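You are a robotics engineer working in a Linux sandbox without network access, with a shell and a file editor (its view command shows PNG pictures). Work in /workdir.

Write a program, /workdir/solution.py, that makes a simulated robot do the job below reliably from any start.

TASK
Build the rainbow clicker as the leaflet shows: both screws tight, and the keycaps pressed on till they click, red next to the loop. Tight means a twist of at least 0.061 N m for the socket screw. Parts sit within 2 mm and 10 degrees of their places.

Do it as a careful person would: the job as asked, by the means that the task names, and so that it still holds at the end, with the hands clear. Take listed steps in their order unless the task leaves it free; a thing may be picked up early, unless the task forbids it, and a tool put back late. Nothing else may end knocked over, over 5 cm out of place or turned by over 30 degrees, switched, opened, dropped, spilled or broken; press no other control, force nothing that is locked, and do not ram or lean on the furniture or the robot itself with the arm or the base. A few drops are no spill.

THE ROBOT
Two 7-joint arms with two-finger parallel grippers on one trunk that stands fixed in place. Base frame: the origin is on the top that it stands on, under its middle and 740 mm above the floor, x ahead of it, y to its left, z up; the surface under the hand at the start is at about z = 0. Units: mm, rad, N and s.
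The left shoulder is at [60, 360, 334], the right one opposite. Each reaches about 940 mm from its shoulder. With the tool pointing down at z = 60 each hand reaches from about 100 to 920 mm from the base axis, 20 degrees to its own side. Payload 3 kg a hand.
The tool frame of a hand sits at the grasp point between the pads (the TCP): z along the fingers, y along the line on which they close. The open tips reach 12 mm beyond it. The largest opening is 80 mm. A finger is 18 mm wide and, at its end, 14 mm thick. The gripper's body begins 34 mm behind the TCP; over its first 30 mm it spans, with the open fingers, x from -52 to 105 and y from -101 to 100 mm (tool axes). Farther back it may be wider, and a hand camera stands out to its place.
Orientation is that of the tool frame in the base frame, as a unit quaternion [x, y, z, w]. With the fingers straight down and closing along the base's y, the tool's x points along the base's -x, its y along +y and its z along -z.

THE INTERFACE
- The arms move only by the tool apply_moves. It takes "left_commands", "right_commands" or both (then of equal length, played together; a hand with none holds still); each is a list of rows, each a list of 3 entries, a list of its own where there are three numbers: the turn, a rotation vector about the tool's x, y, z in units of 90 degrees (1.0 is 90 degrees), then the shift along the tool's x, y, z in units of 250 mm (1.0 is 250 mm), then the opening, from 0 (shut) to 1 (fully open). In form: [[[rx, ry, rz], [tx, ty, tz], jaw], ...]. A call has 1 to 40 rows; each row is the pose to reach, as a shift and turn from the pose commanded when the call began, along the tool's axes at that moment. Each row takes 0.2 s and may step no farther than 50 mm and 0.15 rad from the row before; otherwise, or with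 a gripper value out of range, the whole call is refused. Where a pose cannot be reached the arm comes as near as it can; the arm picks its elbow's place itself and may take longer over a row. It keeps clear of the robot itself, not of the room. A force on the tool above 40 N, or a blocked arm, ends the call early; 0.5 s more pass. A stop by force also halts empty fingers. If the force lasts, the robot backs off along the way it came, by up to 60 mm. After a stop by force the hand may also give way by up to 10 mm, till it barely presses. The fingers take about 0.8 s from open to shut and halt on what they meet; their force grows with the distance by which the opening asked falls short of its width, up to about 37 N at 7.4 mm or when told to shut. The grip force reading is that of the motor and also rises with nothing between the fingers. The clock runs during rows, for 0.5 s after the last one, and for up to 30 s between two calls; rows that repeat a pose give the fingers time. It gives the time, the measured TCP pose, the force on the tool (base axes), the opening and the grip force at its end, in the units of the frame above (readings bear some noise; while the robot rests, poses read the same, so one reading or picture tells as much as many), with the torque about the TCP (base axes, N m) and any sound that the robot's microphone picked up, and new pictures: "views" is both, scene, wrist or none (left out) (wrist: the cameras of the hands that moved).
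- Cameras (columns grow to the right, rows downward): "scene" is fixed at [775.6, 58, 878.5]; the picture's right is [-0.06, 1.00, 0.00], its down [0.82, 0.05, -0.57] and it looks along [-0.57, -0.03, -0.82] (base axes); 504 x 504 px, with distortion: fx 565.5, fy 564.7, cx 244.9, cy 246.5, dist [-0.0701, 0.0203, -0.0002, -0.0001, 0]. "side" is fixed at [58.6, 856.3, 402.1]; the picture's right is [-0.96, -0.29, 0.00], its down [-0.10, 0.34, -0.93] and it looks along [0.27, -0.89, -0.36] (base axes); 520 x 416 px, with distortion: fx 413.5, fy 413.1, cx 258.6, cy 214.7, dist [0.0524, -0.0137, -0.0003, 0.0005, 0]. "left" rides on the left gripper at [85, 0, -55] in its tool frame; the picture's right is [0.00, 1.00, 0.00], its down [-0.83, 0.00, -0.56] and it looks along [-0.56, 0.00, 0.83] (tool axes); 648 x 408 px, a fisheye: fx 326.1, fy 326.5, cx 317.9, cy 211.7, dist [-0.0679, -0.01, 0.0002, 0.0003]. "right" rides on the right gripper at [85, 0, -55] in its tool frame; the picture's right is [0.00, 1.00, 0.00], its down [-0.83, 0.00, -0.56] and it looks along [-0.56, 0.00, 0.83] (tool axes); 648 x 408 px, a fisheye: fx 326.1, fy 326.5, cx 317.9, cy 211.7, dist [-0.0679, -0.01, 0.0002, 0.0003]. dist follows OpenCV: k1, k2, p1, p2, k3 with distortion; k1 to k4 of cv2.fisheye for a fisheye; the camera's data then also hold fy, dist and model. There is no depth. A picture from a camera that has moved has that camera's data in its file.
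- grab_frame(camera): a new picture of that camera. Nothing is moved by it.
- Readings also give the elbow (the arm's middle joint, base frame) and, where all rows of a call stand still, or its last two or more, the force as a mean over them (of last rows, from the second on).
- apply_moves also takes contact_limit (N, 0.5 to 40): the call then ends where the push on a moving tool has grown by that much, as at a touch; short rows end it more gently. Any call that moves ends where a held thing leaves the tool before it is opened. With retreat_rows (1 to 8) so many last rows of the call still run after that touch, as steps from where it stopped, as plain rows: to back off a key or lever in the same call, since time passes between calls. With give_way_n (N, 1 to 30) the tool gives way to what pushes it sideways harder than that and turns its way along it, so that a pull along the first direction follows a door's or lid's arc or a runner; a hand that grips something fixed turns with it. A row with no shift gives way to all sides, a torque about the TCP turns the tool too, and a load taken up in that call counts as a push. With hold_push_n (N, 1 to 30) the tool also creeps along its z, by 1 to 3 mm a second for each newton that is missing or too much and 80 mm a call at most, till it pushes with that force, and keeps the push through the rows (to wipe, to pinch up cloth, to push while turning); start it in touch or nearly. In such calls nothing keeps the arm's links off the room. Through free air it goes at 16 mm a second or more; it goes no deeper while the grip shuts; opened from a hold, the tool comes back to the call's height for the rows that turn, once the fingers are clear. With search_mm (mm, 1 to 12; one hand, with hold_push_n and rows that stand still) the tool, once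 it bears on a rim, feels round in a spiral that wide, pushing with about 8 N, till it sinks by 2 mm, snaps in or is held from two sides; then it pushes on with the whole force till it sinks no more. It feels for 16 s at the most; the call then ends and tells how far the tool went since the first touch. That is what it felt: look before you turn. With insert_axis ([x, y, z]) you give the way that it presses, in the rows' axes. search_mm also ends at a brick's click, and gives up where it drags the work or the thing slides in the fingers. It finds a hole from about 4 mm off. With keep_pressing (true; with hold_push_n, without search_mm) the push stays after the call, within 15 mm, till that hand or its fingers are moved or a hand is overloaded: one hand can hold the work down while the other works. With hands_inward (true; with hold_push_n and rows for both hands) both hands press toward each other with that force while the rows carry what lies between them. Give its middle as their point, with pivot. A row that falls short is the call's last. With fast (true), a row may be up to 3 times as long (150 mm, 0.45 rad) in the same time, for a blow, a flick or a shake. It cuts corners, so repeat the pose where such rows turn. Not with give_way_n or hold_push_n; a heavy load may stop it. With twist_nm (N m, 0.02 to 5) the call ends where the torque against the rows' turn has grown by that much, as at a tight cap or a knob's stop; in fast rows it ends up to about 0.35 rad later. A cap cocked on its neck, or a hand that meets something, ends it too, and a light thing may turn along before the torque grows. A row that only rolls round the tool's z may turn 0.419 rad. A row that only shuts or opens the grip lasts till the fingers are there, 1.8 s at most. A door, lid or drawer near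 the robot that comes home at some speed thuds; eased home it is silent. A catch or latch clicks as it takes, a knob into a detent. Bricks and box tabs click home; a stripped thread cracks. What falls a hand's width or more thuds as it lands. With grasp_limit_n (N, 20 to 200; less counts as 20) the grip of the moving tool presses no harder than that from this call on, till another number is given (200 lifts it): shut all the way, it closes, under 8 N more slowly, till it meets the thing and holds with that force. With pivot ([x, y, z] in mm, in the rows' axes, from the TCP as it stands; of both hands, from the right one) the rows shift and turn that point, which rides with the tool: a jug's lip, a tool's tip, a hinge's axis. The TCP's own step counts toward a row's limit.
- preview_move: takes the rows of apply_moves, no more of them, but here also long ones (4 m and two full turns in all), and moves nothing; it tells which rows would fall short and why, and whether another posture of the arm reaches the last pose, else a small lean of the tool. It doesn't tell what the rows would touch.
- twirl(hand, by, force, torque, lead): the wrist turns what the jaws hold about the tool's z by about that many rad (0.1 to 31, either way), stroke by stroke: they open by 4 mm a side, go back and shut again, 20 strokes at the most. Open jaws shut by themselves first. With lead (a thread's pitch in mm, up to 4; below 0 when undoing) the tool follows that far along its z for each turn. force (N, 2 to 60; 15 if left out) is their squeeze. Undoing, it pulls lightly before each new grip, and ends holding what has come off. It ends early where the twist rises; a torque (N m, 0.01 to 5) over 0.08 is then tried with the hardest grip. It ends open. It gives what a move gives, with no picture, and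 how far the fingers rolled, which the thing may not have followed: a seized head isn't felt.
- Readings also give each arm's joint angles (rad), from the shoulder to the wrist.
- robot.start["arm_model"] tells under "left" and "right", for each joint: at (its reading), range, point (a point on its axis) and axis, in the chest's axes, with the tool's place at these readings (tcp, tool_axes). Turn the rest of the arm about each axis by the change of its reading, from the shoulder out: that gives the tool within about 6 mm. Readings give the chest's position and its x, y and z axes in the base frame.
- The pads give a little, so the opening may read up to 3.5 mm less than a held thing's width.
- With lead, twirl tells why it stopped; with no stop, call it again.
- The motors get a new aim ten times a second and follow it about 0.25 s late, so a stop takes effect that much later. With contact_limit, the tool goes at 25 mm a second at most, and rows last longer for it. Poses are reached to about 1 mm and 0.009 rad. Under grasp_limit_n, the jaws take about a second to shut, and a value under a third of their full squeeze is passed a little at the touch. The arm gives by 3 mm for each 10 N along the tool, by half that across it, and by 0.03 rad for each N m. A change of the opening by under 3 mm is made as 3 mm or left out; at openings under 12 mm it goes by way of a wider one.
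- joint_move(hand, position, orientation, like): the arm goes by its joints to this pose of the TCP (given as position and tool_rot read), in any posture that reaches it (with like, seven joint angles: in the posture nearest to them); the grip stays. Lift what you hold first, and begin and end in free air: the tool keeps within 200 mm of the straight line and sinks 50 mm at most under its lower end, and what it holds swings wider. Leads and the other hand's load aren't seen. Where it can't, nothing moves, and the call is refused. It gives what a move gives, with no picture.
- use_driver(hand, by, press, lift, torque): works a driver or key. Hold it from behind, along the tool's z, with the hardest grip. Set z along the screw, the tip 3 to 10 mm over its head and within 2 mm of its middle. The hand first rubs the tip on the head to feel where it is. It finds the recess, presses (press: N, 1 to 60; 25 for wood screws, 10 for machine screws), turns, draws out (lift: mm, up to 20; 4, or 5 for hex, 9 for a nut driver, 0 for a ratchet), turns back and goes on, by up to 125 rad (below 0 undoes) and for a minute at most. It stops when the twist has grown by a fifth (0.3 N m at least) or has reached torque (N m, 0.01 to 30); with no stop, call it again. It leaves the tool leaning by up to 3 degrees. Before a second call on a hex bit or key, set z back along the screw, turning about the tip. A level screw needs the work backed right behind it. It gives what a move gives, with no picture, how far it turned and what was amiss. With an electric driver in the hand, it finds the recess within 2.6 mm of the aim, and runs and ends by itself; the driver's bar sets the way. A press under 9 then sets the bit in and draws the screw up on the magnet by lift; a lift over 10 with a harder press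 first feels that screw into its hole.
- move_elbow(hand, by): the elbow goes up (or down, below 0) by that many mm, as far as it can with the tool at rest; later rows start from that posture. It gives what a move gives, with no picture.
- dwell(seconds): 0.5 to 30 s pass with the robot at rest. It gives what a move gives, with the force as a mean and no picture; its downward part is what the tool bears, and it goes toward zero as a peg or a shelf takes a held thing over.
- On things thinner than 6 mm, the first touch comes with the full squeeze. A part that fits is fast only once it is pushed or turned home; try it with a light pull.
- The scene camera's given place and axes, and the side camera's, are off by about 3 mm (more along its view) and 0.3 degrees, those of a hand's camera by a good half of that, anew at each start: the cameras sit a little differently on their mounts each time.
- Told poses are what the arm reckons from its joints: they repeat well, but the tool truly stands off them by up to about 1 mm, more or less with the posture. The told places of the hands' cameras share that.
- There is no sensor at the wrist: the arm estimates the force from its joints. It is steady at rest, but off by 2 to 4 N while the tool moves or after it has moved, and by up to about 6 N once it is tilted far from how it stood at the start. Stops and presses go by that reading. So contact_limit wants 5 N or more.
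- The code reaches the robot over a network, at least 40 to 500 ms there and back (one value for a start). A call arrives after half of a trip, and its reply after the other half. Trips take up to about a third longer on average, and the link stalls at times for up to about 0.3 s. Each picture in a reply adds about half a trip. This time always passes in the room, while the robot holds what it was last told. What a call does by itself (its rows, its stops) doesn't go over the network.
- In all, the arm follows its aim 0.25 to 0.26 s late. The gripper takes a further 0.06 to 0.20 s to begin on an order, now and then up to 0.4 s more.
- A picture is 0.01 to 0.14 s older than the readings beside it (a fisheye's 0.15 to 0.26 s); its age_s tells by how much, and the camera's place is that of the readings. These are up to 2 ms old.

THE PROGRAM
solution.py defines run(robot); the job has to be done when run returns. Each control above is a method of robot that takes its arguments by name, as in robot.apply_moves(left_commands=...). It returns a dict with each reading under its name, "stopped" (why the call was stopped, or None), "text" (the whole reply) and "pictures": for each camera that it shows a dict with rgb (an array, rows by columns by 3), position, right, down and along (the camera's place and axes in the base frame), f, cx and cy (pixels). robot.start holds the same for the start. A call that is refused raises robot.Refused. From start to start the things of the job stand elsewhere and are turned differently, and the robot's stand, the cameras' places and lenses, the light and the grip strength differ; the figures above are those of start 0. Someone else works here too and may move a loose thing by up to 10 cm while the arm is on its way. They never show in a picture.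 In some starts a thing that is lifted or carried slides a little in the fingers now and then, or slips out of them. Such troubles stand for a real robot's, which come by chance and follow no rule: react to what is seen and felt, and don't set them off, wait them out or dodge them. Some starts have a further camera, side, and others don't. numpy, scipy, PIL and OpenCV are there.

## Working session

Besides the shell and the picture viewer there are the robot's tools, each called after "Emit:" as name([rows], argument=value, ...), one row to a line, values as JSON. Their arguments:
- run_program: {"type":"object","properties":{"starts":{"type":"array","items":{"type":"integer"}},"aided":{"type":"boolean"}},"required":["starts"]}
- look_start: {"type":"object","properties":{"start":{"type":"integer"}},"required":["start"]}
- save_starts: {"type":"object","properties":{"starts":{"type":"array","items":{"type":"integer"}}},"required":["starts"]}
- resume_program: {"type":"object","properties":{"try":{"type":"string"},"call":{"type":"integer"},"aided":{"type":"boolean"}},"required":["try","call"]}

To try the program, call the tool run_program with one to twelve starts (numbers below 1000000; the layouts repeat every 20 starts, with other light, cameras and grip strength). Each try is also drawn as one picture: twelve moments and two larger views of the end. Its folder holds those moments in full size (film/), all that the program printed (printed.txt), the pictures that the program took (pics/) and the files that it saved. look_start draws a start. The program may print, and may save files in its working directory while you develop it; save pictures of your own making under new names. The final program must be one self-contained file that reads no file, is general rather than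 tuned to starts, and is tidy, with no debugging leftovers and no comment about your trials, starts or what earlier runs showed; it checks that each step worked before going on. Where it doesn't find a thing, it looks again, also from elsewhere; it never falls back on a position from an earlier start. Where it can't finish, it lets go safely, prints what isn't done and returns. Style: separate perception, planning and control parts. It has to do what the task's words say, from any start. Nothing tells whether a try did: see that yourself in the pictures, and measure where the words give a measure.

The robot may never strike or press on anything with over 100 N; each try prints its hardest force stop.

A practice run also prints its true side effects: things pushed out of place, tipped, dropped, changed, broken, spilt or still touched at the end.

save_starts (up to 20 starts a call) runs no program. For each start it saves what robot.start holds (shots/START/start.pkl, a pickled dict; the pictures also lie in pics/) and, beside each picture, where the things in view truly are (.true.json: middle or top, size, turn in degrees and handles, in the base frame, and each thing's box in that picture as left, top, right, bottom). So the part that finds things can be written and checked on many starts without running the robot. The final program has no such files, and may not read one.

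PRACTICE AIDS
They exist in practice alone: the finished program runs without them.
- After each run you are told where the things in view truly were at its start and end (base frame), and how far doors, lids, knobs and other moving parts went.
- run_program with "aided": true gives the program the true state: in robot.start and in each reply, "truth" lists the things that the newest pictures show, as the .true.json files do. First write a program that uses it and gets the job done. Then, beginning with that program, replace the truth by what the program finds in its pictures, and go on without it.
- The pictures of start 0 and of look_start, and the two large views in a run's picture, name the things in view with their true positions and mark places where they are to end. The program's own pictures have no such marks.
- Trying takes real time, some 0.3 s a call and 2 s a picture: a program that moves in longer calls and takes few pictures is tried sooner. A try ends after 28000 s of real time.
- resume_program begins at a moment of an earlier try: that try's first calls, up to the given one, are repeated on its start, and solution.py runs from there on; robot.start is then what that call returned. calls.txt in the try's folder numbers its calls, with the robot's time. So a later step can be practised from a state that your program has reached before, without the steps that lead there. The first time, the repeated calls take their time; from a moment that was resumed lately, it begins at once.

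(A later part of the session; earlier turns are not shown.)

```bash
cd /workdir && wc -l src/*.py
```

```text
   161 src/0_geometry.py
   351 src/1_perception.py
   142 src/2_scene.py
   224 src/3_parts.py
   398 src/4_planning.py
   260 src/5_handling.py
   271 src/6_control.py
   153 src/7_job.py
   357 src/8_steps.py
  2317 total
```

```bash
cd /workdir && cat src/4_planning.py
```

```text
# ======================================================================================
# Planning: the model of the room
# ======================================================================================

BASE = Pose()
SWITCH_FRAMES = lattice([-155, -200, -245], [10, 65], [0])
SCREW_STANDS = lattice([-155, -205], [130], [0])
LITTER, OPEN_AIR = 14.0, 300.0
SIDE = {"left": 1, "right": -1}
OTHER = {"left": "right", "right": "left"}


class Boxes:
    """Several boxes, laid out for quick distance checks."""

    def __init__(self, boxes):
        self.p, self.R = np.array([b.pose.p for b in boxes]), np.array([b.pose.R for b in boxes])
        self.half, self.margin = np.array([b.half for b in boxes]), np.array([b.margin for b in boxes])

    def distances(self, points):
        local = np.einsum("nmi,mij->nmj", points[:, None] - self.p, self.R)
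        return norm(np.maximum(np.abs(local) - self.half, 0), axis=2) - self.margin

    def gap(self, body, frame, most=20.0):
        """The least room between these boxes and those of a body in a frame; below 0 if they overlap."""
        centres = frame(body.p)
        near = self.distances(centres) - (norm(body.half, axis=1) + body.margin)[:, None] < most
        theirs, mine = np.nonzero(near)
        if not len(mine):
            return most
        pairs = [(centres[theirs], frame.R @ body.R[theirs], body.half[theirs]),
                 (self.p[mine], self.R[mine], self.half[mine])]
        nearest = [centres[theirs]]
        for p, R, half in pairs[::-1] * 2:
            local = np.clip(np.einsum("ni,nij->nj", nearest[-1] - p, R), -half, half)
            nearest.append(p + np.einsum("nij,nj->ni", R, local))
        first, second = (R.transpose(0, 2, 1) for _, R, _ in pairs)
        axes = unit(np.hstack([first, second, (nearest[-1] - nearest[-2])[:, None],
                               cross(first[:, :, None], second[:, None]).reshape(-1, 9, 3)]) + 1e-7)
        apart = np.abs(np.einsum("nki,ni->nk", axes, pairs[0][0] - pairs[1][0]))
        for _, R, half in pairs:
            apart -= (np.abs(axes @ R) * half[:, None]).sum(2)
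        return min(most, (apart.max(1) - body.margin[theirs] - self.margin[mine]).min())


class World:
    """What is known to stand where."""

    def __init__(self, kit, leaflet, cloths):
        self.kit, self.case, self.parts = kit, kit.shifted(UP * CASE_HEIGHT), []
        self.table = kit.p[2] - MAT_THICKNESS
        self.base_plates = [Box(BASE, (-104, 262 * side, -20), (155, 458 * side, 0)) for side in (-1, 1)]
        self.scenery = cloths + [Box(leaflet, (0, -LEAFLET_WIDTH / 2, 0),
                                     (150, LEAFLET_WIDTH / 2, LEAFLET_HEIGHT), 6)]
        self.robot = [Box(BASE, (-22, -22, -20), (22, 22, 25), 32), Box(BASE, (-120, -25, 40), (68, 25, 107), 6),
                      Box(Pose(UP * 107, leaning(np.pi, 17 * DEG)), (0, 0, 0), (0, 0, 700), 26)]
        for side in (-1, 1):
            self.robot += [Box(BASE, (60, 360 * side, 0), (60, 360 * side, 340), 68),
                           Box(BASE, (-95, 265 * side, 0), (60, 455 * side, 40))]
        self.move_kit(kit)

    def move_kit(self, kit):
        """Puts the mat, with all that is on it, somewhere else."""
        for part in self.parts:
            if self.floors[1].distance(part.pose.p) < 16:
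                part.pose = kit @ self.kit.inverse @ part.pose
        self.kit, self.holder = kit, kit @ Pose(HOLDER_PLACE)
        self.floors = [Box(BASE, (-2000, -2000, -500), (2000, 2000, self.table)),
                       Box(kit, (-270, -60, -20), (270, 180, 0))]
        self.fixtures = ([Box(kit, at - (11, 11, 0), at + (11, 11, 2.5), 0.5) for at in SWITCH_FRAMES]
                         + [Box(kit, at - (5, 5, 0), at + (5, 5, 9), 1.4) for at in SCREW_STANDS]
                         + [Box(kit, (x - 4, 65, 0), (x + 4, 115, 9), 0.5) for x in (-52, 52)]
                         + [Box(kit, (-255, -58, -1), (-165, -38, 0)), Box(kit, (-64, -25, 0), (64, 25, 9), 0.5),
                            Box(kit, (-120, -10, 0), (120, 10, CASE_HEIGHT)),
                            Box(self.holder, (-11, -11, 0), (11, 11, HOLDER_HEIGHT), 1)])

    def move_case(self, case):
        """Takes note of a new measurement of the case; if that is well off, the mat has slid."""
        ends = lattice(SCREW_HOLES, [0], [0])
        if norm((case(ends) - self.kit(ends))[:, :2], axis=1).mean() > 3:
            self.move_kit(case.shifted(-UP * CASE_HEIGHT))
        self.case = case
        for part in self.parts:
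            if part.seat:
                part.pose = case @ part.seat

    @property
    def surface(self):
        """How far the top of the clicker's body, as built so far, lies above that of the case."""
        return PLATE_SEAT * any(part.seat for part in self.parts if part.kind is TOP_PLATE)

    @property
    def body(self):
        return Box(self.case, (-104, -19, -CASE_HEIGHT), (104, 19, self.surface))

    def loose(self, kind):
        return [part for part in self.parts if part.kind is kind and part.seat is None and part.held is None]

    def floor(self, points, more=()):
        """The height of the table, the mat, the clicker or some more boxes at some places."""
        height = np.full(np.shape(points)[:-1], self.table)
        for box in [*self.floors[1:], self.body, *more]:
            over = (np.abs(box.pose.inverse(points))[..., :2] < box.half[:2]).all(-1)
            height = np.where(over, np.maximum(height, box.pose.p[2] + box.half[2]), height)
        return height

    def blinds(self, kind, paint):
        """Boxes round the known things that could be taken for a part by this paint."""
        boxes = self.scenery + self.robot + (self.fixtures if paint not in PAINTS else [])
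        alike = {"stem": ("stem", "blue"), "blue": ("stem", "blue")}.get(paint, [paint])
        for part in self.parts:
            if part.held is None and (part.seat or (part.kind is not kind and part.kind.width > kind.width)):
                solids = zip(part.kind.boxes(part.pose, 1 if part.measured else 3), part.kind.shape.solids)
                boxes += [box for box, (own, _) in solids if own in alike or paint not in PAINTS]
        return boxes

    def swallows(self, kind, pose):
        corners = pose(kind.middle + 0.85 * (kind.corners - kind.middle))
        return (corners[:, 2] < self.floor(corners) - 0.5).any()

    def bears(self, kind, pose, floor):
        """Whether a part can lie in this pose on a floor of that height."""
        return abs(self.floor(pose(kind.middle)) - floor) < 0.1 and not self.swallows(kind, pose)

    def props(self, kind, pose):
        """Whether a part in this pose touches two things that could hold it up."""
        others = [part for part in self.parts if part.kind is kind and norm(part.place - pose(kind.middle)) < 8]
        body = Boxes(kind.boxes(BASE))
        near = [box for box in self.floors + self.obstacles(others) if box.distance(pose(kind.corners)).min() < 20]
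        return sum(Boxes([box]).gap(body, pose) < 1.5 for box in near) >= 2 and not self.swallows(kind, pose)

    def uneven(self, place):
        """Whether there is a step or a fixture near a place that a part could lean on."""
        heights = self.floor(place + ring(16, 0))
        return np.ptp(heights) > 1.5 or any(box.distance(place) < 16 for box in self.fixtures + self.scenery)

    def obstacles(self, but=()):
        """Boxes round all that stands on the table. A screwdriver not seen elsewhere is taken to be at home."""
        boxes = self.scenery + self.robot + self.fixtures + [self.body]
        if not any(part.kind is DRIVER and (part.held or part.measured) for part in [*self.parts, *but]):
            boxes += DRIVER.boxes(self.holder, 4)
        for part in self.parts:
            if part.held is None and part not in but:
                boxes += part.kind.boxes(part.pose, 0.3 if part.seat else 1 if part.measured else 4)
        return boxes

    def hidden(self, eye, points, boxes=None):
        return np.any([box.hides(eye, points) for box in boxes or self.scenery + self.robot], 0)


# ======================================================================================
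# Planning: arms and routes
# ======================================================================================

class Chain:
    """The joints of one arm."""

    def __init__(self, model, chest):
        self.zero = np.array(model["at"])
        self.low, self.high = np.array(model["range"]).T
        self.points, self.axes = chest(model["point"]), unit(model["axis"] @ chest.R.T)
        self.tool = chest @ Pose(model["tcp"], turn(turn_vector(np.transpose(model["tool_axes"]))))

    def forward(self, joints):
        """The tool's pose, and a point and the direction of each joint's axis."""
        R, p, points, axes = np.eye(3), np.zeros(3), [], []
        for point, axis, angle in zip(self.points, self.axes, joints - self.zero):
            points.append(R @ point + p)
            axes.append(R @ axis)
            R = R @ turn(axis * angle)
            p = points[-1] - R @ point
        return Pose(p, R) @ self.tool, np.array(points), np.array(axes)

    def spare(self, joints):
        """How far the joint that is nearest to a limit stands from it."""
        return np.minimum(joints - self.low, self.high - joints).min()

    def strain(self, joints):
        """How awkward a posture is: a twisted or straight wrist, a stretched arm or a joint near its limit."""
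        return (14 * ramp(abs(joints[4]), 0.6, 1.6) + 12 * ramp(abs(joints[5]), 0.4, 0.1) + 4 * abs(joints[2])
                + 30 * ramp(joints[3], 2.1, 0.8) + 25 * ramp(abs(joints[4]), 0.6, 1.3) * ramp(joints[3], 2.7, 2.9)
                + np.interp(self.spare(joints), (0.03, 0.12, 0.3), (45, 6, 0)))

    def swivel(self, joints):
        """How far the elbow stands out of the upright plane through the shoulder and the wrist."""
        _, points, _ = self.forward(joints)
        return abs((points[3] - points[0]) @ unit(cross(UP, points[4] - points[0])))

    def solve(self, target, joints, steps=8, easing=0):
        """Joints near the given ones that reach the target, or None.

        In the first `easing` steps the elbow also moves to keep joints off their limits.
        """
        for step in range(steps):
            tool, points, axes = self.forward(joints)
            error = np.r_[(target.p - tool.p) / 300, cv2.Rodrigues(target.R @ tool.R.T)[0][:, 0]]
            if step >= easing and norm(error) < 2e-3:
                return joints
            jacobian = np.vstack([cross(axes, tool.p - points).T / 300, axes.T])
            inverse = jacobian.T @ np.linalg.inv(jacobian @ jacobian.T + 1e-3 * np.eye(6))
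            change = inverse @ error
            if step < easing:
                wish = ramp(joints - self.low, 0.5, 0) - ramp(self.high - joints, 0.5, 0)
                wish[2] -= 0.3 * joints[2]
                change += 0.4 * (wish - inverse @ (jacobian @ wish))
            joints = np.clip(joints + change / max(1, norm(change) / 0.6), self.low, self.high)
        return None

    def follow(self, poses, joints):
        """The joints along a run of close poses, or None if one of them comes to a limit."""
        track, least = [], min(0.03, self.spare(joints) - 0.02)
        for pose in poses:
            reached = self.solve(pose, joints)
            if reached is None or self.spare(reached) < least or np.abs(reached - joints).max() > 0.6:
                return None
            track.append(joints := reached)
        return track

    def postures(self, target):
        """Ways to reach a pose: with the wrist behind the hand and, near the shoulder, beyond it."""
        out = target([0, 0, -207]) - self.points[0]
        if norm(out) > 805:
            return
        aim = np.arctan2(out[1], out[0]) * np.sign(self.axes[0, 2])
        wrists = [(0.0, 0.6)] + ([(2.5, -0.3), (-2.5, -0.3), (1.4, 0.3), (-1.4, 0.3)] if norm(out[:2]) < 320 else [])
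        for roll, bend in wrists:
            seed = np.array([aim, 0.2, 0.0, 2.5, roll, bend, -0.8])
            tool, _, axes = self.forward(seed)
            spin = turn_vector(target.R @ tool.R.T @ turn(swing(target.R[:, 2], tool.R[:, 2])))
            seed[6] += spin @ target.R[:, 2] * (axes[6] @ tool.R[:, 2])
            joints = self.solve(target, seed, steps=24, easing=16)
            if joints is not None and self.spare(joints) > 0.04:
                yield joints

    def balls(self, joints):
        """Centres and radii of balls that cover the arm from the hand to the shoulder."""
        tool, points, _ = self.forward(joints)
        centres = np.vstack([tool([[0, 0, -135], [0, 0, -205]]), np.linspace(points[4], points[3], 6),
                             np.linspace(points[2], points[1], 4)])
        return centres, np.r_[55, 60, 65, [75] * 9]


@lru_cache(maxsize=None)
def hand_body(opening, kind=None, held=None):
    """The boxes of a hand, and of the part that it holds, in the tool's frame."""
    camera = Pose(CAMERA_PLACE, turn([0, -34 * DEG, 0]))
    return Boxes(finger_boxes(BASE, opening) + (kind.boxes(held) if kind else []) + [
        palm_box(BASE), Box(BASE, (-32, -101, -110), (32, 101, -60), 1),
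        Box(BASE, (-52, -25, -79), (-27, 25, -41), 0.5), Box(BASE, (20, -12, -100), (88, 12, -68), 1),
        Box(camera, (-8, -14, -25), (19.5, 14, -3), 1)])


def base_gap(tool):
    """How far a hand is from where the robot stops it short of an arm's base."""
    points = tool(np.vstack([CAMERA_PLACE, lattice([0], [-80, -40, 0, 40, 80], [-60])]))
    return (np.hypot(points[:, 0] - 60, np.abs(points[:, 1]) - 360) - (112, 151, 151, 154, 151, 151)).min()


def between(start, end, long_way=False, reach=45.0, twist=0.14):
    """Close poses from one tool pose up to another. The long way turns round the other way."""
    leans = [swing(-UP, pose.R[:, 2]) for pose in (start, end)]
    first, last = (turn(-lean) @ pose.R for lean, pose in zip(leans, (start, end)))
    yaw = Pose(R=last @ first.T).yaw
    yaw -= long_way * np.copysign(2 * np.pi, yaw)
    count = int(max(norm(end.p - start.p) / reach, (abs(yaw) + norm(leans[1] - leans[0])) / twist)) + 1
    return [Pose(start.p + (end.p - start.p) * share,
                 turn(leans[0] + (leans[1] - leans[0]) * share) @ turn(UP * yaw * share) @ first)
            for share in np.arange(1, count + 1) / count]


def raised(pose, height):
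    return pose.shifted(UP * max(0.0, height - pose.p[2]))


def parking(hand):
    return Pose([380, 540 * SIDE[hand], 430], tool_axes(0))


@dataclass(eq=False)
class Option:
    """One way to do something: a hand goes to the first of the poses, then on through the others."""
    cost: float
    hand: str
    poses: list
    opening: float = None


class Route:
    """Legs of close poses; with a posture, the arm then goes by its joints to `onward`."""

    def __init__(self, legs, onward=None, posture=None):
        self.legs, self.onward, self.posture = legs, onward, posture


class Planner:
    """Finds ways for one arm through the world while the other is parked."""

    def __init__(self, chains, world):
        self.chains, self.world = chains, world
        self.parked = {}
        for hand, chain in chains.items():
            centres, radii = chain.balls(next(chain.postures(parking(hand))))
            self.parked[hand] = [Box(BASE, c, c, r) for c, r in zip(centres, radii)]
            self.parked[hand].append(Box(parking(hand), (-52, -101, -110), (113, 101, 12), 10))

    def room(self, hand, but=(), litter=0.0):
        """What is in a hand's way, with the floors raised by the height of `litter` that nobody has seen."""
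        floors = [box.moved(Pose(UP * litter)) for box in self.world.floors]
        return Boxes(floors + self.world.obstacles(but) + self.parked[OTHER[hand]])

    def track(self, hand, poses, joints, room, leeway=0.0):
        """The joints along a run of close poses, if the arm's links get through it freely."""
        track = min(map(base_gap, poses)) > -1 and self.chains[hand].follow(poses, joints)
        if track and all(self.link_gap(hand, step, room) >= leeway for step in track):
            return track
        return None

    def link_gap(self, hand, joints, room):
        centres, radii = self.chains[hand].balls(joints)
        return (room.distances(centres[:7]).min(1) - radii[:7]).min()

    @staticmethod
    def onward(poses):
        return [poses[0]] + [p for a, b in zip(poses, poses[1:]) for p in between(a, b, twist=0.3)]

    def postures(self, hand, poses):
        """The postures from which an arm can go through the poses."""
        if min(map(base_gap, poses)) < 1.5:
            return
        room = self.room(hand)
        for joints in self.chains[hand].postures(poses[0]):
            if self.track(hand, self.onward(poses), joints, room) is not None:
                yield joints

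    def detours(self, hand, start, goal):
        """Corners of ways from the start to the goal, lowest first."""
        yield []
        lowest = max(start.p[2], goal.p[2])
        heights = [lowest + 1] + [h for h in (100, 160, 240, 340, 430) if h > lowest + 20]
        for height in heights:
            yield [raised(start, height), raised(goal, height)]
        for height in [h for h in heights if h > 150]:
            ends = [raised(pose @ Pose([0, 0, -40]), height) for pose in (start, goal)]
            for axes in (goal.R, start.R, tool_axes(0)):
                yield [ends[0], Pose([400, 100 * SIDE[hand], height], axes), ends[1]]

    def climbs(self, hand, pose):
        """Corners of ways up into the open air. Where a lift falls short, the arm swings up about its shoulder."""
        shoulder = self.chains[hand].points[1]
        lifts = [pose.shifted(UP * rise) for rise in (100, 50, 20, 0)] + [pose @ Pose(-UP * back) for back in (80, 160)]
        for height in (OPEN_AIR, OPEN_AIR + 120):
            yield [raised(pose, height)]
            for corners in ([lift] for lift in lifts if pose.p[2] < height):
                up = Pose(shoulder, turn(0.25 * unit(cross(corners[0].p - shoulder, UP)))) @ Pose(-shoulder)
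                while corners[-1].p[2] < height and len(corners) < 8:
                    corners.append(up @ corners[-1])
                yield corners

    def trace(self, hand, stops, joints, body, room, long_way=False, posture=None):
        """The legs between some stops and the joints at the last, if the arm gets there freely and near a posture."""
        spans = [(a, b, long_way and index == max(0, len(stops) - 3))
                 for index, (a, b) in enumerate(zip(stops, stops[1:]))]
        path = [pose for span in spans for pose in between(*span, twist=0.3)]
        track = self.track(hand, path, joints, room, min(0, self.link_gap(hand, joints, room)) - 3)
        if not track or (posture is not None and np.abs(track[-1] - posture)[3:].max() > 1.1):
            return None
        ends = [(end.p, room.gap(body, end) - 0.5) for end in (stops[0], stops[-1])]
        for pose in (pose for span in spans for pose in between(*span, reach=15)):
            if room.gap(body, pose, 10) < min(10, *(gap + 0.1 * norm(pose.p - end) for end, gap in ends)):
                return None
        return [between(*span) for span in spans], track[-1]

    def routes(self, option, posture, start, joints, body):
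        """Free routes to an option's first pose, from which the arm can go on through the others."""
        hand, goal = option.hand, option.poses[0]
        room = self.room(hand, litter=LITTER)
        falls = ((corners[::-1], False) for corners in self.climbs(hand, goal) if norm(corners[-1].p - start.p) < 10)
        for corners, long_way in [*falls, *itertools.product(self.detours(hand, start, goal), (False, True))]:
            way = self.trace(hand, [start, *corners, goal], joints, body, room, long_way, posture)
            if way and self.track(hand, self.onward(option.poses), way[1], self.room(hand), -3):
                yield Route(way[0])

    def changes(self, option, posture, start, joints, body):
        """Routes that rise into the open air and take up the posture above the option's first pose."""
        hand = option.hand
        room = self.room(hand, litter=LITTER)

        def ascents(pose, joints):
            ways = (self.trace(hand, [pose, *corners], joints, body, room) for corners in self.climbs(hand, pose))
            return itertools.islice(filter(None, ways), 3)

        for fall, above in ascents(option.poses[0], posture):
            for rise, risen in ascents(start, joints):
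                if all(room.gap(body, self.chains[hand].forward(step)[0]) > 5 and self.link_gap(hand, step, room) > -10
                       for step in np.linspace(risen, above, 25)):
                    yield Route(rise, fall[-1][-1], above)
```

```bash
cd /workdir && cat src/5_handling.py src/6_control.py
```

```text
# ======================================================================================
# Planning: looks, grasps and where to put things
# ======================================================================================

RELEASE_TILTS = np.array([0, 15, -15, 30, -29, 44]) * DEG
GRASP_TILTS = np.r_[RELEASE_TILTS, np.array([48, 52, 57]) * DEG]


def stroke_angle(sixths):
    """The turn that takes a screw on by so many sixths of a turn, with the play of the key in its socket."""
    return (60 * sixths + 9) * DEG


def spins(kind):
    """The turns about its own axis under which a part stays the same."""
    return [Pose(R=leaning(angle)) for angle in np.linspace(0, 2 * np.pi, kind.faces or 18, endpoint=False)]


def closing_lines(part, wanted=None):
    """Directions along which the fingers can close on a part, each with a cost and the point to close on."""
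    kind, pose, axis = part.kind, part.pose, part.pose.R[:, 2]
    if kind.faces or (wanted is None and abs(axis[2]) > 0.9):
        across = [(pose @ spin).R[:, 1] for spin in spins(kind)]
    else:
        across = np.outer((1, -1), unit(cross(axis, UP if wanted is None else cross(axis, wanted))))
    return [(0, line, pose(kind.waist)) for line in across] + [(30, sign * axis, part.place) for sign in (1, -1)]


def squeezed(kind, held):
    """A part's pose in the hand once the fingers have centred it and turned it square to them."""
    sideways = np.array([0.0, 1.0, 0.0])
    _, line, point = max(closing_lines(Part(kind, held), sideways), key=lambda entry: entry[1] @ sideways)
    return Pose(point * [1, 0, 1], turn(swing(line, sideways))) @ held.shifted(-point)


def landing(kind, tilt):
    """The cost of letting go of a part at a tilt, with the work that then remains, and the tilt it will rest at."""
    def cost(rest):
        fall = abs(tilt / DEG - rest)
        return (1 if kind.faces else 0.4) * (fall + 2 * max(fall - 25, 0) + 0.7 * abs(rest - kind.rests[0]))

    return min((cost(rest), rest) for rest in kind.rests if rest or kind is not DRIVER)


def release_costs(kind, axis):
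    """For each tilt of the hand, the cost of letting go of a part whose axis lies so in it."""
    return np.array([landing(kind, np.arccos(np.clip(axis @ (np.sin(tilt), 0, -np.cos(tilt)), -1, 1)))[0]
                     for tilt in RELEASE_TILTS])


def stances(part, skews=(0,)):
    """Tool poses that have a part between the pads, each with the cost of taking it so and laying it down."""
    for cost, line, point in closing_lines(part):
        slope, yaw = np.arcsin(np.clip(line[2], -1, 1)), np.arctan2(-line[0], line[1])
        rolls = np.unique(np.round(np.clip(slope, -0.4, 0.4) * np.array([0, 0.5, 1]), 1))
        for skew, roll, tilt in lattice(skews, rolls, GRASP_TILTS):
            askew = np.hypot(skew, slope - roll)
            if askew < 0.85:
                axes = turn(UP * (yaw + skew)) @ turn([roll, 0, 0]) @ tool_axes(0, tilt)
                on_pad = np.array([-11.5 * tilt, 0, FINGERTIP]) - 10 * np.array([-np.sin(tilt), 0, np.cos(tilt)])
                tool = Pose(point - axes @ on_pad, axes)
                gripped = squeezed(part.kind, tool.inverse @ part.pose).R[:, 2]
                yield (cost + 60 * askew + 100 * max(0, askew - 0.5) + 6 * abs(tilt) + 150 * max(0, tilt - 45 * DEG)
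                       + release_costs(part.kind, gripped).min()), tool


class Handling:
    """Works out the options for seeing, taking and putting down parts."""

    def __init__(self, planner):
        self.planner, self.world = planner, planner.world
        self.failures, self.handicaps = [], dict.fromkeys(HANDS, 0)

    def doubt(self, tool):
        """The extra cost of a tool pose that has failed before."""
        return 30 * sum(norm(tool.p - failed.p) < 10 and (tool.R * failed.R).sum() > 2.85 for failed in self.failures)

    def looks(self, point, earlier=(), but=(), tilts=(15, 30, 45, 0, 60, -15)):
        """Options for seeing a point from close by, and from another side than the earlier views."""
        obstacles = self.world.obstacles(but)
        floors = [box.moved(Pose(UP * LITTER)) for box in self.world.floors]
        room, body = Boxes(floors + self.world.obstacles()), hand_body(80)
        obstacles = [box for box in obstacles if box.distance(point) > 3]
        found = []
        for yaw, tilt, far, aside in lattice(np.arange(0, 360, 30), tilts, [1, 1.4, 2], [0, -45, 45]):
            axes = tool_axes(yaw * DEG, tilt * DEG)
            sight = axes @ np.array([-65, aside, 110]) * far
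            pose = Pose(point - sight - axes @ CAMERA_PLACE, axes)
            apart = min([norm(swing(unit(sight), unit(point - view.camera.p))) for view in earlier], default=1)
            slant = norm(swing(unit(sight), -UP))
            cost = 40 * (far - 1) + 90 * ramp(apart, 0.85, 0.2) + 50 * ramp(slant, 0.6, 1.2) + 5 * slant
            if room.gap(body, pose, 12) >= 12:
                found.append((cost + self.doubt(pose), pose))
        eyes = np.reshape([pose(CAMERA_PLACE) for _, pose in found], (-1, 3))
        return [Option(cost + 100 * blind, hand, [pose], 80.0) for hand in HANDS
                for (cost, pose), blind in zip(found, self.world.hidden(point, eyes, obstacles))]

    def overviews(self, hand, yaw, tilt):
        """Options for seeing the case and the top plate together."""
        room, body = self.planner.room(hand), hand_body(80)
        for aside, far, along in lattice([0, -0.3, 0.3], [180, 220, 270], [0, -60, 60]):
            axes = tool_axes(yaw + aside, tilt)
            pose = Pose(self.world.kit([along, 45, 16]) - axes @ (CAMERA_PLACE + far * unit([-1.0, 0, 2])), axes)
            if room.gap(body, pose) > 15:
                yield Option(30 * abs(aside) + 0.2 * far + 0.1 * abs(along), hand, [pose], 80.0)

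    def touches(self, point, hands, opening):
        """Options for setting the fingertips down on a point of the clicker."""
        for hand, quarter in itertools.product(hands, range(4)):
            tool = Pose(point + UP * FINGERTIP, tool_axes(self.world.case.yaw + quarter * np.pi / 2))
            yield Option(10 * (quarter % 2), hand, [tool.shifted(UP * 25), tool], opening)

    def approach(self, part, tool, room, rise=0.0):
        """A way down to a grasp, which may be raised by up to `rise`: cost, poses and opening, or None."""
        across = tool.inverse(part.pose(part.kind.corners))[:, 1]
        span, shut = 2 * np.abs(across).max(), np.ptp(across)
        back = unit(UP - tool.R[:, 1] * tool.R[2, 1])
        least = 0.7 if rise else -0.5
        for play, cost in ((12, 0), (6, 12)):
            if span + play > 80:
                continue
            bodies = [hand_body(round(opening)) for opening in np.linspace(span + play, shut, 3)]
            risen = 0.0
            while risen <= rise:
                grasp = tool.shifted(back * risen)
                gap = min(room.gap(body, grasp, 4) for body in bodies)
                if gap >= least:
                    top = part.pose(part.kind.corners)[:, 2].max()
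                    above = grasp.shifted(back * (top + 26 - grasp.p[2]))
                    if all(room.gap(bodies[0], pose, 1) > 0.5 for pose in between(grasp, above, reach=6)):
                        return cost + 1.5 * risen + 2 * (4 - gap) + self.doubt(grasp), [above, grasp], span + play
                    break
                risen += np.clip(least + 0.05 - gap, 0.3, 3)
        return None

    def final_grasps(self, part, fees):
        """Options for taking a part in a hold in which it is built in. `fees` has the cost of each hand and hold."""
        room = Boxes(self.world.floors + self.world.obstacles([part]))
        for hold in part.kind.holds:
            tools = [part.pose @ spin @ hold.inverse for spin in spins(part.kind)]
            if not part.kind.faces:
                tools = [min(tools, key=lambda tool: tool.R[2, 2])]
            for cost, *way in filter(None, (self.approach(part, tool, room) for tool in tools)):
                yield from (Option(cost + fees[hand, hold] - min(fees.values()), hand, *way)
                            for hand in HANDS if (hand, hold) in fees)

    def interim_grasps(self, part):
        """Options for taking a part in order to lay it down where it is easier to get, the likeliest first.

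        Where there is little room, the part lies toward the pads' edges, or one finger rakes it in.
        """
        room, size = Boxes(self.world.floors + self.world.obstacles([part])), part.kind.width
        shifts = lattice((5.5 + size / 4) * np.array([0, -0.4, 0.4, -0.7, 0.7, -1, 1]), [0, -14, 14, -24, 24], [0])
        extras = 300 / size * (shifts[:, 0] / shifts[:, 0].max()) ** 2 + 2 * np.abs(shifts[:, 1])
        trials = [(cost + extra, tool.shifted(tool.levelled().R @ shift))
                  for cost, tool in stances(part, np.arange(-45, 46, 15) * DEG) for shift, extra in zip(shifts, extras)]
        for cost, tool in sorted(trials, key=lambda trial: trial[0] + self.doubt(trial[1])):
            way = base_gap(tool) > 1.5 and self.approach(part, tool, room, rise=9)
            if way and np.abs(way[1][1].inverse(part.place) - UP * (FINGERTIP - 9))[[0, 2]].max() < 5.5 + 0.45 * size:
                taken = Part(part.kind, None, held=squeezed(part.kind, way[1][1].inverse @ part.pose))
                for hand in (hand for hand in HANDS if next(self.planner.postures(hand, way[1]), None) is not None):
                    fee = self.least_cost(self.homings(hand, taken, 0)) if part.kind is DRIVER else 0
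                    if fee < np.inf:
                        yield Option(100 + way[0] + cost + fee, hand, *way[1:])

    def least_cost(self, options):
        """The cost, with that of the arm's posture, of the best option that can be reached."""
        least = np.inf
        for option in sorted(options, key=lambda option: option.cost):
            if option.cost < least - 5:
                strains = map(self.planner.chains[option.hand].strain, self.planner.postures(option.hand, option.poses))
                least = min(least, option.cost + min(strains, default=np.inf))
        return least

    def fees(self, kind, tasks):
        """What a part's task costs, for each hand and hold that can do it."""
        fees = {(hand, hold): self.least_cost(tasks(hand, Part(kind, None, held=hold))) + self.handicaps[hand] + extra
                for hand in HANDS for hold, extra in zip(kind.holds, (0, 50, 55))}
        return {way: fee for way, fee in fees.items() if fee < np.inf}

    def clearings(self, part, count=10):
        """Level free places to lay a part down, each with a cost."""
        places = lattice(np.arange(150, 480, 15), np.arange(-360, 361, 15), [0])
        places[:, 2] = self.world.floor(places)
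        radius = norm(part.kind.corners - part.kind.middle, axis=1).max()
        room = Boxes(self.world.obstacles([part])).distances(places + 8 * UP).min(1) - radius
        level = np.ptp(self.world.floor(places[:, None] + ring(min(radius, 40) + 16, 0)), axis=1) < 0.1
        costs = norm((places - [350, 0, 0]) * [0.07, 0.02, 0], axis=1) + 0.4 * np.maximum(0, 45 - room)
        costs[~level | (room < 10)] = np.inf
        for _ in range(count):
            best = costs.argmin()
            if costs[best] < np.inf:
                yield costs[best], places[best]
                costs[norm(places - places[best], axis=1) < 60] = np.inf

    def releases(self, hand, part, opening, fees):
        """Options for laying a held part down so that a hand can then take it in its final hold."""
        kind, room = part.kind, self.planner.room(hand)
        body, empty = hand_body(opening + 10, kind, part.held), hand_body(opening + 10)
        costs = release_costs(kind, part.held.R[:, 2]) + 6 * np.abs(RELEASE_TILTS)
        for (cost, place), yaw in itertools.product(self.clearings(part), np.arange(0, 360, 30) * DEG):
            onward = {}
            for index in np.argsort(costs)[:3]:
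                axes = tool_axes(yaw, RELEASE_TILTS[index]) @ part.held.R
                pose = kind.standing(kind.posed(place, axes), place[2] + 0.7)
                tool = pose @ part.held.inverse
                drop = max(0.0, 1.0 - room.gap(empty, tool, 1))
                poses = [tool.shifted(UP * (drop + 30)), tool.shifted(UP * drop)]
                if drop < 10 and min(room.gap(body, step, 1) for step in between(*poses, reach=10)) > 0.3:
                    rest = landing(kind, pose.tilt)[1]
                    if rest not in onward:
                        onward[rest] = self.regrasp_cost(kind, pose, rest, place[2], fees)
                    yield Option(cost + costs[index] + 2 * drop + onward[rest] + self.doubt(poses[1]), hand, poses)

    def regrasp_cost(self, kind, pose, rest, floor, fees):
        """What the next grasp will cost once a part let go in this pose has come to rest at a tilt."""
        heading = np.arctan2(pose.R[1, 2], pose.R[0, 2])
        axes = leaning(heading, rest * DEG)
        if rest % 180 == 0:
            axes = turn(swing(pose.R[:, 2], axes[:, 2])) @ pose.R
        part = Part(kind, kind.standing(kind.posed(pose(kind.middle), axes), floor))
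        if rest == kind.rests[0]:
            return min(self.least_cost(self.final_grasps(part, fees)), 200)
        room, tools = Boxes(self.world.floors + self.world.obstacles()), list(stances(part))
        least = min(cost for cost, _ in tools)
        ways = [(cost - least, self.approach(part, tool, room, rise=9)) for cost, tool in tools if cost < least + 35]
        options = [Option(extra + way[0], hand, *way[1:]) for extra, way in ways if way for hand in HANDS]
        return min(self.least_cost(options) - min([option.cost for option in options], default=0), 200)

    def placings(self, seat, hover, hand, part):
        """Options for bringing a held part to a seat in the case from that high above it."""
        small = [other for kind in STOCK for other in self.world.loose(kind)]
        room, body = self.planner.room(hand, [part, *small]), hand_body(round(part.kind.width + 8))
        for spin in spins(part.kind):
            tool = self.world.case @ seat @ spin @ part.held.inverse
            poses = [tool.shifted(UP * hover), tool]
            gap = min(room.gap(body, pose, 3) for pose in between(*poses, reach=8))
            crosswise = abs(tool.R[:, 1] @ self.world.case.R[:, 0]) * (part.kind.faces == 4)
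            if gap > -0.6:
                yield Option(25 * crosswise - 3 * gap + self.doubt(tool), hand, poses)

    def homings(self, hand, part, fuss=100):
        """Options for putting the held plate or screwdriver back. It costs `fuss` more if not turned as it was."""
        home, hover = self.world.kit @ Pose(PLATE_REST), 30
        if part.kind is DRIVER:
            home, hover = self.world.holder, HOLDER_HEIGHT + 26
        for option in self.placings(self.world.case.inverse @ home, hover, hand, part):
            option.cost += fuss * (norm(home.twist_to(option.poses[1] @ part.held)[3:]) > 0.1)
            yield option

    def strokes(self, socket, hand, driver):
        """Options for turning a screw: down into its socket, then round clockwise as far as the wrist allows."""
        room, body, tip = self.planner.room(hand), hand_body(round(DRIVER.width)), self.world.case(socket)
        for yaw, steps in lattice(np.arange(0, 360, 15) * DEG, [4, 3, 2, 1]):
            angles = np.linspace(0, stroke_angle(steps), int(steps) + 1)
            poses = [Pose(tip, leaning(yaw - angle)) @ driver.held.inverse for angle in angles]
            if all(base_gap(pose) > 2 and room.gap(body, pose) > 15 for pose in self.planner.onward(poses)):
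                yield Option(130 / steps + self.doubt(poses[0]), hand, [poses[0].shifted(UP * 26)] + poses)


# ======================================================================================
# Control
# ======================================================================================

class Setback(Exception):
    """A step did not work out; it may when tried anew."""
    weight = 1  # how much of the patience for a step it uses up


class Lost(Setback):
    """A part is nowhere to be seen."""
    weight = 5


class NoWay(Setback):
    """The arms cannot get to a pose."""
    weight = 2


class BadHold(Setback):
    """A part does not sit in the fingers as it should."""


class Arm:
    """Commands to one arm, and its newest readings."""

    def __init__(self, robot, hand):
        self.robot, self.hand, self.reply = robot, hand, robot.start
        self.opening = min(80.0, self.width)
        self.load, self.clicks = None, 0
        self.mount, self.gains = np.zeros(6), np.ones(3, np.float32)

    def reading(self, name):
        return np.array(self.reply[f"{self.hand}_{name}"], float)

    @property
    def pose(self):
        return Pose(self.reading("position"), Rotation.from_quat(self.reading("tool_rot")).as_matrix())

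    @property
    def joints(self):
        return self.reading("joint angles")

    @property
    def width(self):
        return float(self.reading("grip_width"))

    @property
    def lowest(self):
        """The height of the fingers' lowest corner."""
        return min(box.points()[:, 2].min() for box in finger_boxes(self.pose, self.width))

    def rows(self, steps):
        """Poses in the frame of the pose last commanded, as rows whose turns run on without a jump."""
        rows, last = [], np.zeros(3)
        for step in steps:
            vector = turn_vector(step.R)
            last = min((vector + k * 2 * np.pi * unit(vector) for k in (0, -1, 1)), key=lambda v: norm(v - last))
            rows.append([(last / (90 * DEG)).tolist(), (step.p / 250).tolist(), self.opening / 80])
        return {f"{self.hand}_commands": rows}

    def play(self, steps, **options):
        self.reply = self.robot.apply_moves(**self.rows(steps), **options)
        self.clicks += any(sound in str(self.reply.get("heard")) for sound in ("snap", "click"))
        return self.reply["stopped"]

    def run(self, poses, **options):
        """Goes through close poses in free air."""
        origin = self.pose
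        while poses:
            steps = [origin.inverse @ pose for pose in poses[:40]]
            steps = list(itertools.takewhile(lambda step: norm(turn_vector(step.R)) < 3, steps))
            stopped = self.play(steps, **options)
            if stopped:
                raise Setback(f"the {self.hand} arm was stopped: {stopped}")
            origin, poses = poses[len(steps) - 1], poses[len(steps):]
        miss = self.pose.twist_to(origin)
        if norm(miss[:3]) > 8 or norm(miss[3:]) > 0.08:
            raise NoWay(f"the {self.hand} arm fell short")

    def follow(self, legs):
        """Goes along legs, resting at the corners; an empty hand turns twice as fast."""
        poses = []
        for leg in legs:
            brisk = self.load is None and norm(leg[-1].p - leg[0].p) < 25 * len(leg)
            poses += poses[-1:] + (leg[::-2][::-1] if brisk else leg)
        self.run(poses, fast=self.load is None)

    def move(self, target, reach=45.0):
        self.run(between(self.pose, target, reach=reach))

    def settle(self, target, tolerance=0.3):
        """Goes to a pose, slowly at the end, and takes out what friction leaves of the error at the load's tip."""
        way, tip = target.p - self.pose.p, self.load.held.p if self.load else np.zeros(3)
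        near = target.shifted(-way * min(1, 3.9 / (norm(way) + 1e-9)))
        self.run(between(self.pose, near, reach=8) + between(near, target, reach=1.4))
        for _ in range(4):
            miss, skew = target(tip) - self.pose(tip), self.pose.twist_to(target)[3:]
            skew *= np.abs(skew) > 0.012
            if np.abs(miss * [1, 1, 0.6]).max() <= tolerance and not skew.any():
                break
            self.play([Pose(tip).nudged(0.7 * np.r_[miss @ self.pose.R, skew]) @ Pose(-tip)])

    def nudge(self, shift, pace=8.0, **options):
        """Shifts the commanded pose, whatever the tool bears on."""
        count = int(norm(shift) / pace) + 1
        return self.play([Pose(shift @ self.pose.R * k / count) for k in range(1, count + 1)], **options)

    def press(self, depth):
        """Pushes down lightly by that much and takes back what the tool did not go."""
        goal = self.pose.p[2] - depth
        if not self.nudge(-UP * depth, pace=max(1.5, depth / 12), contact_limit=20):
            self.ease(goal)

    def ease(self, commanded):
        """Takes the load off a tool that was sent down to a height and did not get there."""
        stuck = self.pose.p[2] - commanded
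        if stuck > 0.9:
            self.nudge(UP * (stuck - 0.6), pace=4.0)

    def press_till_click(self):
        """Pushes down harder and harder, up to about 35 N. Tells whether it clicked."""
        commanded, clicks = self.pose.p[2], self.clicks
        for step in (4, 2.5, 2.5, 2, 1.5):
            commanded -= step
            if self.nudge(-UP * step, pace=1.5):
                return self.clicks > clicks
            if self.clicks > clicks or norm(self.reading("contact_force")) > 33:
                break
        self.ease(commanded)
        return self.clicks > clicks

    def spin(self, tip, angles, rises=0.0, **options):
        """Turns the tool clockwise about the upright line through a point of its frame, a row to each angle."""
        down = -UP @ self.pose.R
        steps = [Pose(tip - down * rise, turn(down * angle)) @ Pose(-tip) for angle, rise in np.broadcast(angles, rises)]
        stopped = self.play(steps, fast=True, **options)
        if stopped and "torque" not in stopped:
            raise Setback(f"the {self.hand} arm was stopped: {stopped}")
        return bool(stopped)

    def turned_from(self, pose):
        """How far the tool is turned clockwise from a pose, as seen from above."""
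        return (pose.yaw - self.pose.yaw + 0.5) % (2 * np.pi) - 0.5

    def change_posture(self, target, posture):
        try:
            self.reply = self.robot.joint_move(hand=self.hand, position=target.p.tolist(), like=posture.tolist(),
                                               orientation=Rotation.from_matrix(target.R).as_quat().tolist())
        except self.robot.Refused:
            return False
        if self.reply["stopped"]:
            raise Setback(f"the {self.hand} arm was stopped: {self.reply['stopped']}")
        return True

    def raise_elbow(self):
        with suppress(self.robot.Refused):
            self.reply = self.robot.move_elbow(hand=self.hand, by=150)

    def can_pass(self, poses):
        """Asks the robot whether its own joints and links let the tool through these poses."""
        origin = self.pose.inverse
        steps = [origin @ pose for pose in poses[::-(len(poses) // 20 + 1)][::-1]]
        try:
            reply = self.robot.preview_move(**self.rows(steps))
        except self.robot.Refused:
            return False
        return f"{self.hand} hand would fall short" not in reply

    def grip(self, opening):
        self.opening = opening
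        self.play([BASE])

    def look(self):
        self.play([BASE], views="wrist")
        return self.corrected(View(self.reply["pictures"][self.hand], self.hand, self.pose, self.width))

    def corrected(self, view):
        view.correct(self.mount, self.gains)
        return view


class Pilot:
    """Takes the arms to where the planner's options begin, one arm at a time."""

    def __init__(self, arms, planner, active):
        self.arms, self.planner, self.active = arms, planner, active

    def effort(self, option):
        arm, goal = self.arms[option.hand], option.poses[0]
        twist = arm.pose.twist_to(goal)
        return (option.cost + 2 * norm(twist[3:]) + 0.005 * norm(twist[:3])
                + 0.11 * max(0, -SIDE[option.hand] * goal.p[1]) + 10 * (self.active == OTHER[option.hand]))

    def take(self, options, what, limit=np.inf):
        """Goes to the first pose of the best option that can be reached; gives that option and its arm."""
        if self.active and self.planner.chains[self.active].swivel(self.arms[self.active].joints) > 150:
            self.arms[self.active].raise_elbow()
        order = itertools.count()
        queue = sorted((self.effort(option), next(order), option, None, False)
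                       for option in options if self.arms[OTHER[option.hand]].load is None)
        while queue and queue[0][0] < limit:
            cost, _, option, posture, anew = heapq.heappop(queue)
            if posture is None:
                for posture, anew in itertools.product(self.planner.postures(option.hand, option.poses), (0, 1)):
                    extra = self.planner.chains[option.hand].strain(posture) + 12 * anew
                    heapq.heappush(queue, (cost + extra, next(order), option, posture, anew))
                continue
            with suppress(NoWay):
                if (not anew or self.change_posture(option, posture)) and self.travel(option, posture):
                    return option, self.arms[option.hand]
        raise NoWay(f"found no way to {what}")

    def clear_fingers(self, arm, opening):
        """Raises an empty hand till its fingers are free to move to another opening."""
        room = self.planner.room(arm.hand)
        bodies = [hand_body(round(width)) for width in np.linspace(arm.width, opening, 4)]
        for rise in range(0, 121, 15):
            if all(room.gap(body, arm.pose.shifted(UP * rise), 3) >= 3 for body in bodies):
                return rise and arm.nudge(UP * rise, pace=15)

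    def plans(self, finder, option, posture):
        arm = self.arms[option.hand]
        if arm.load:
            body = hand_body(arm.width, arm.load.kind, arm.load.held)
        else:
            body = hand_body(option.opening or arm.opening)
            self.clear_fingers(arm, option.opening or arm.opening)
        for route in itertools.islice(finder(option, posture, arm.pose, arm.joints, body), 3):
            if self.active == OTHER[option.hand]:
                self.park()
            yield route

    def travel(self, option, posture):
        arm = self.arms[option.hand]
        for route in self.plans(self.planner.routes, option, posture):
            if arm.can_pass(sum(route.legs, []) + self.planner.onward(option.poses)):
                self.active = option.hand
                if arm.load is None:
                    arm.opening = option.opening or arm.opening
                arm.follow(route.legs)
                return True
        return False

    def change_posture(self, option, posture):
        arm = self.arms[option.hand]
        for route in self.plans(self.planner.changes, option, posture):
            if arm.can_pass(sum(route.legs, [])):
                self.active = option.hand
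                if norm(arm.pose.p - route.legs[-1][-1].p) > 10:
                    arm.follow(route.legs)
                return arm.change_posture(route.onward, route.posture)
        return False

    def park(self):
        """Takes the arm that is out back to its side, in its usual posture."""
        if self.active:
            arm, target = self.arms[self.active], parking(self.active)
            usual = next(self.planner.chains[arm.hand].postures(target))
            try:
                self.take([Option(0, arm.hand, [target])], "park")
            except NoWay:
                arm.raise_elbow()
                arm.nudge(UP * max(20, OPEN_AIR + 40 - arm.pose.p[2]), pace=20, contact_limit=15)
            if np.abs(arm.joints - usual).max() > 0.3 and arm.pose.p[2] > OPEN_AIR - 80:
                arm.change_posture(target, usual)
            if norm(arm.pose.p - target.p) > 30:
                raise Setback(f"the {arm.hand} arm cannot get out of the way")
            self.active = None
```

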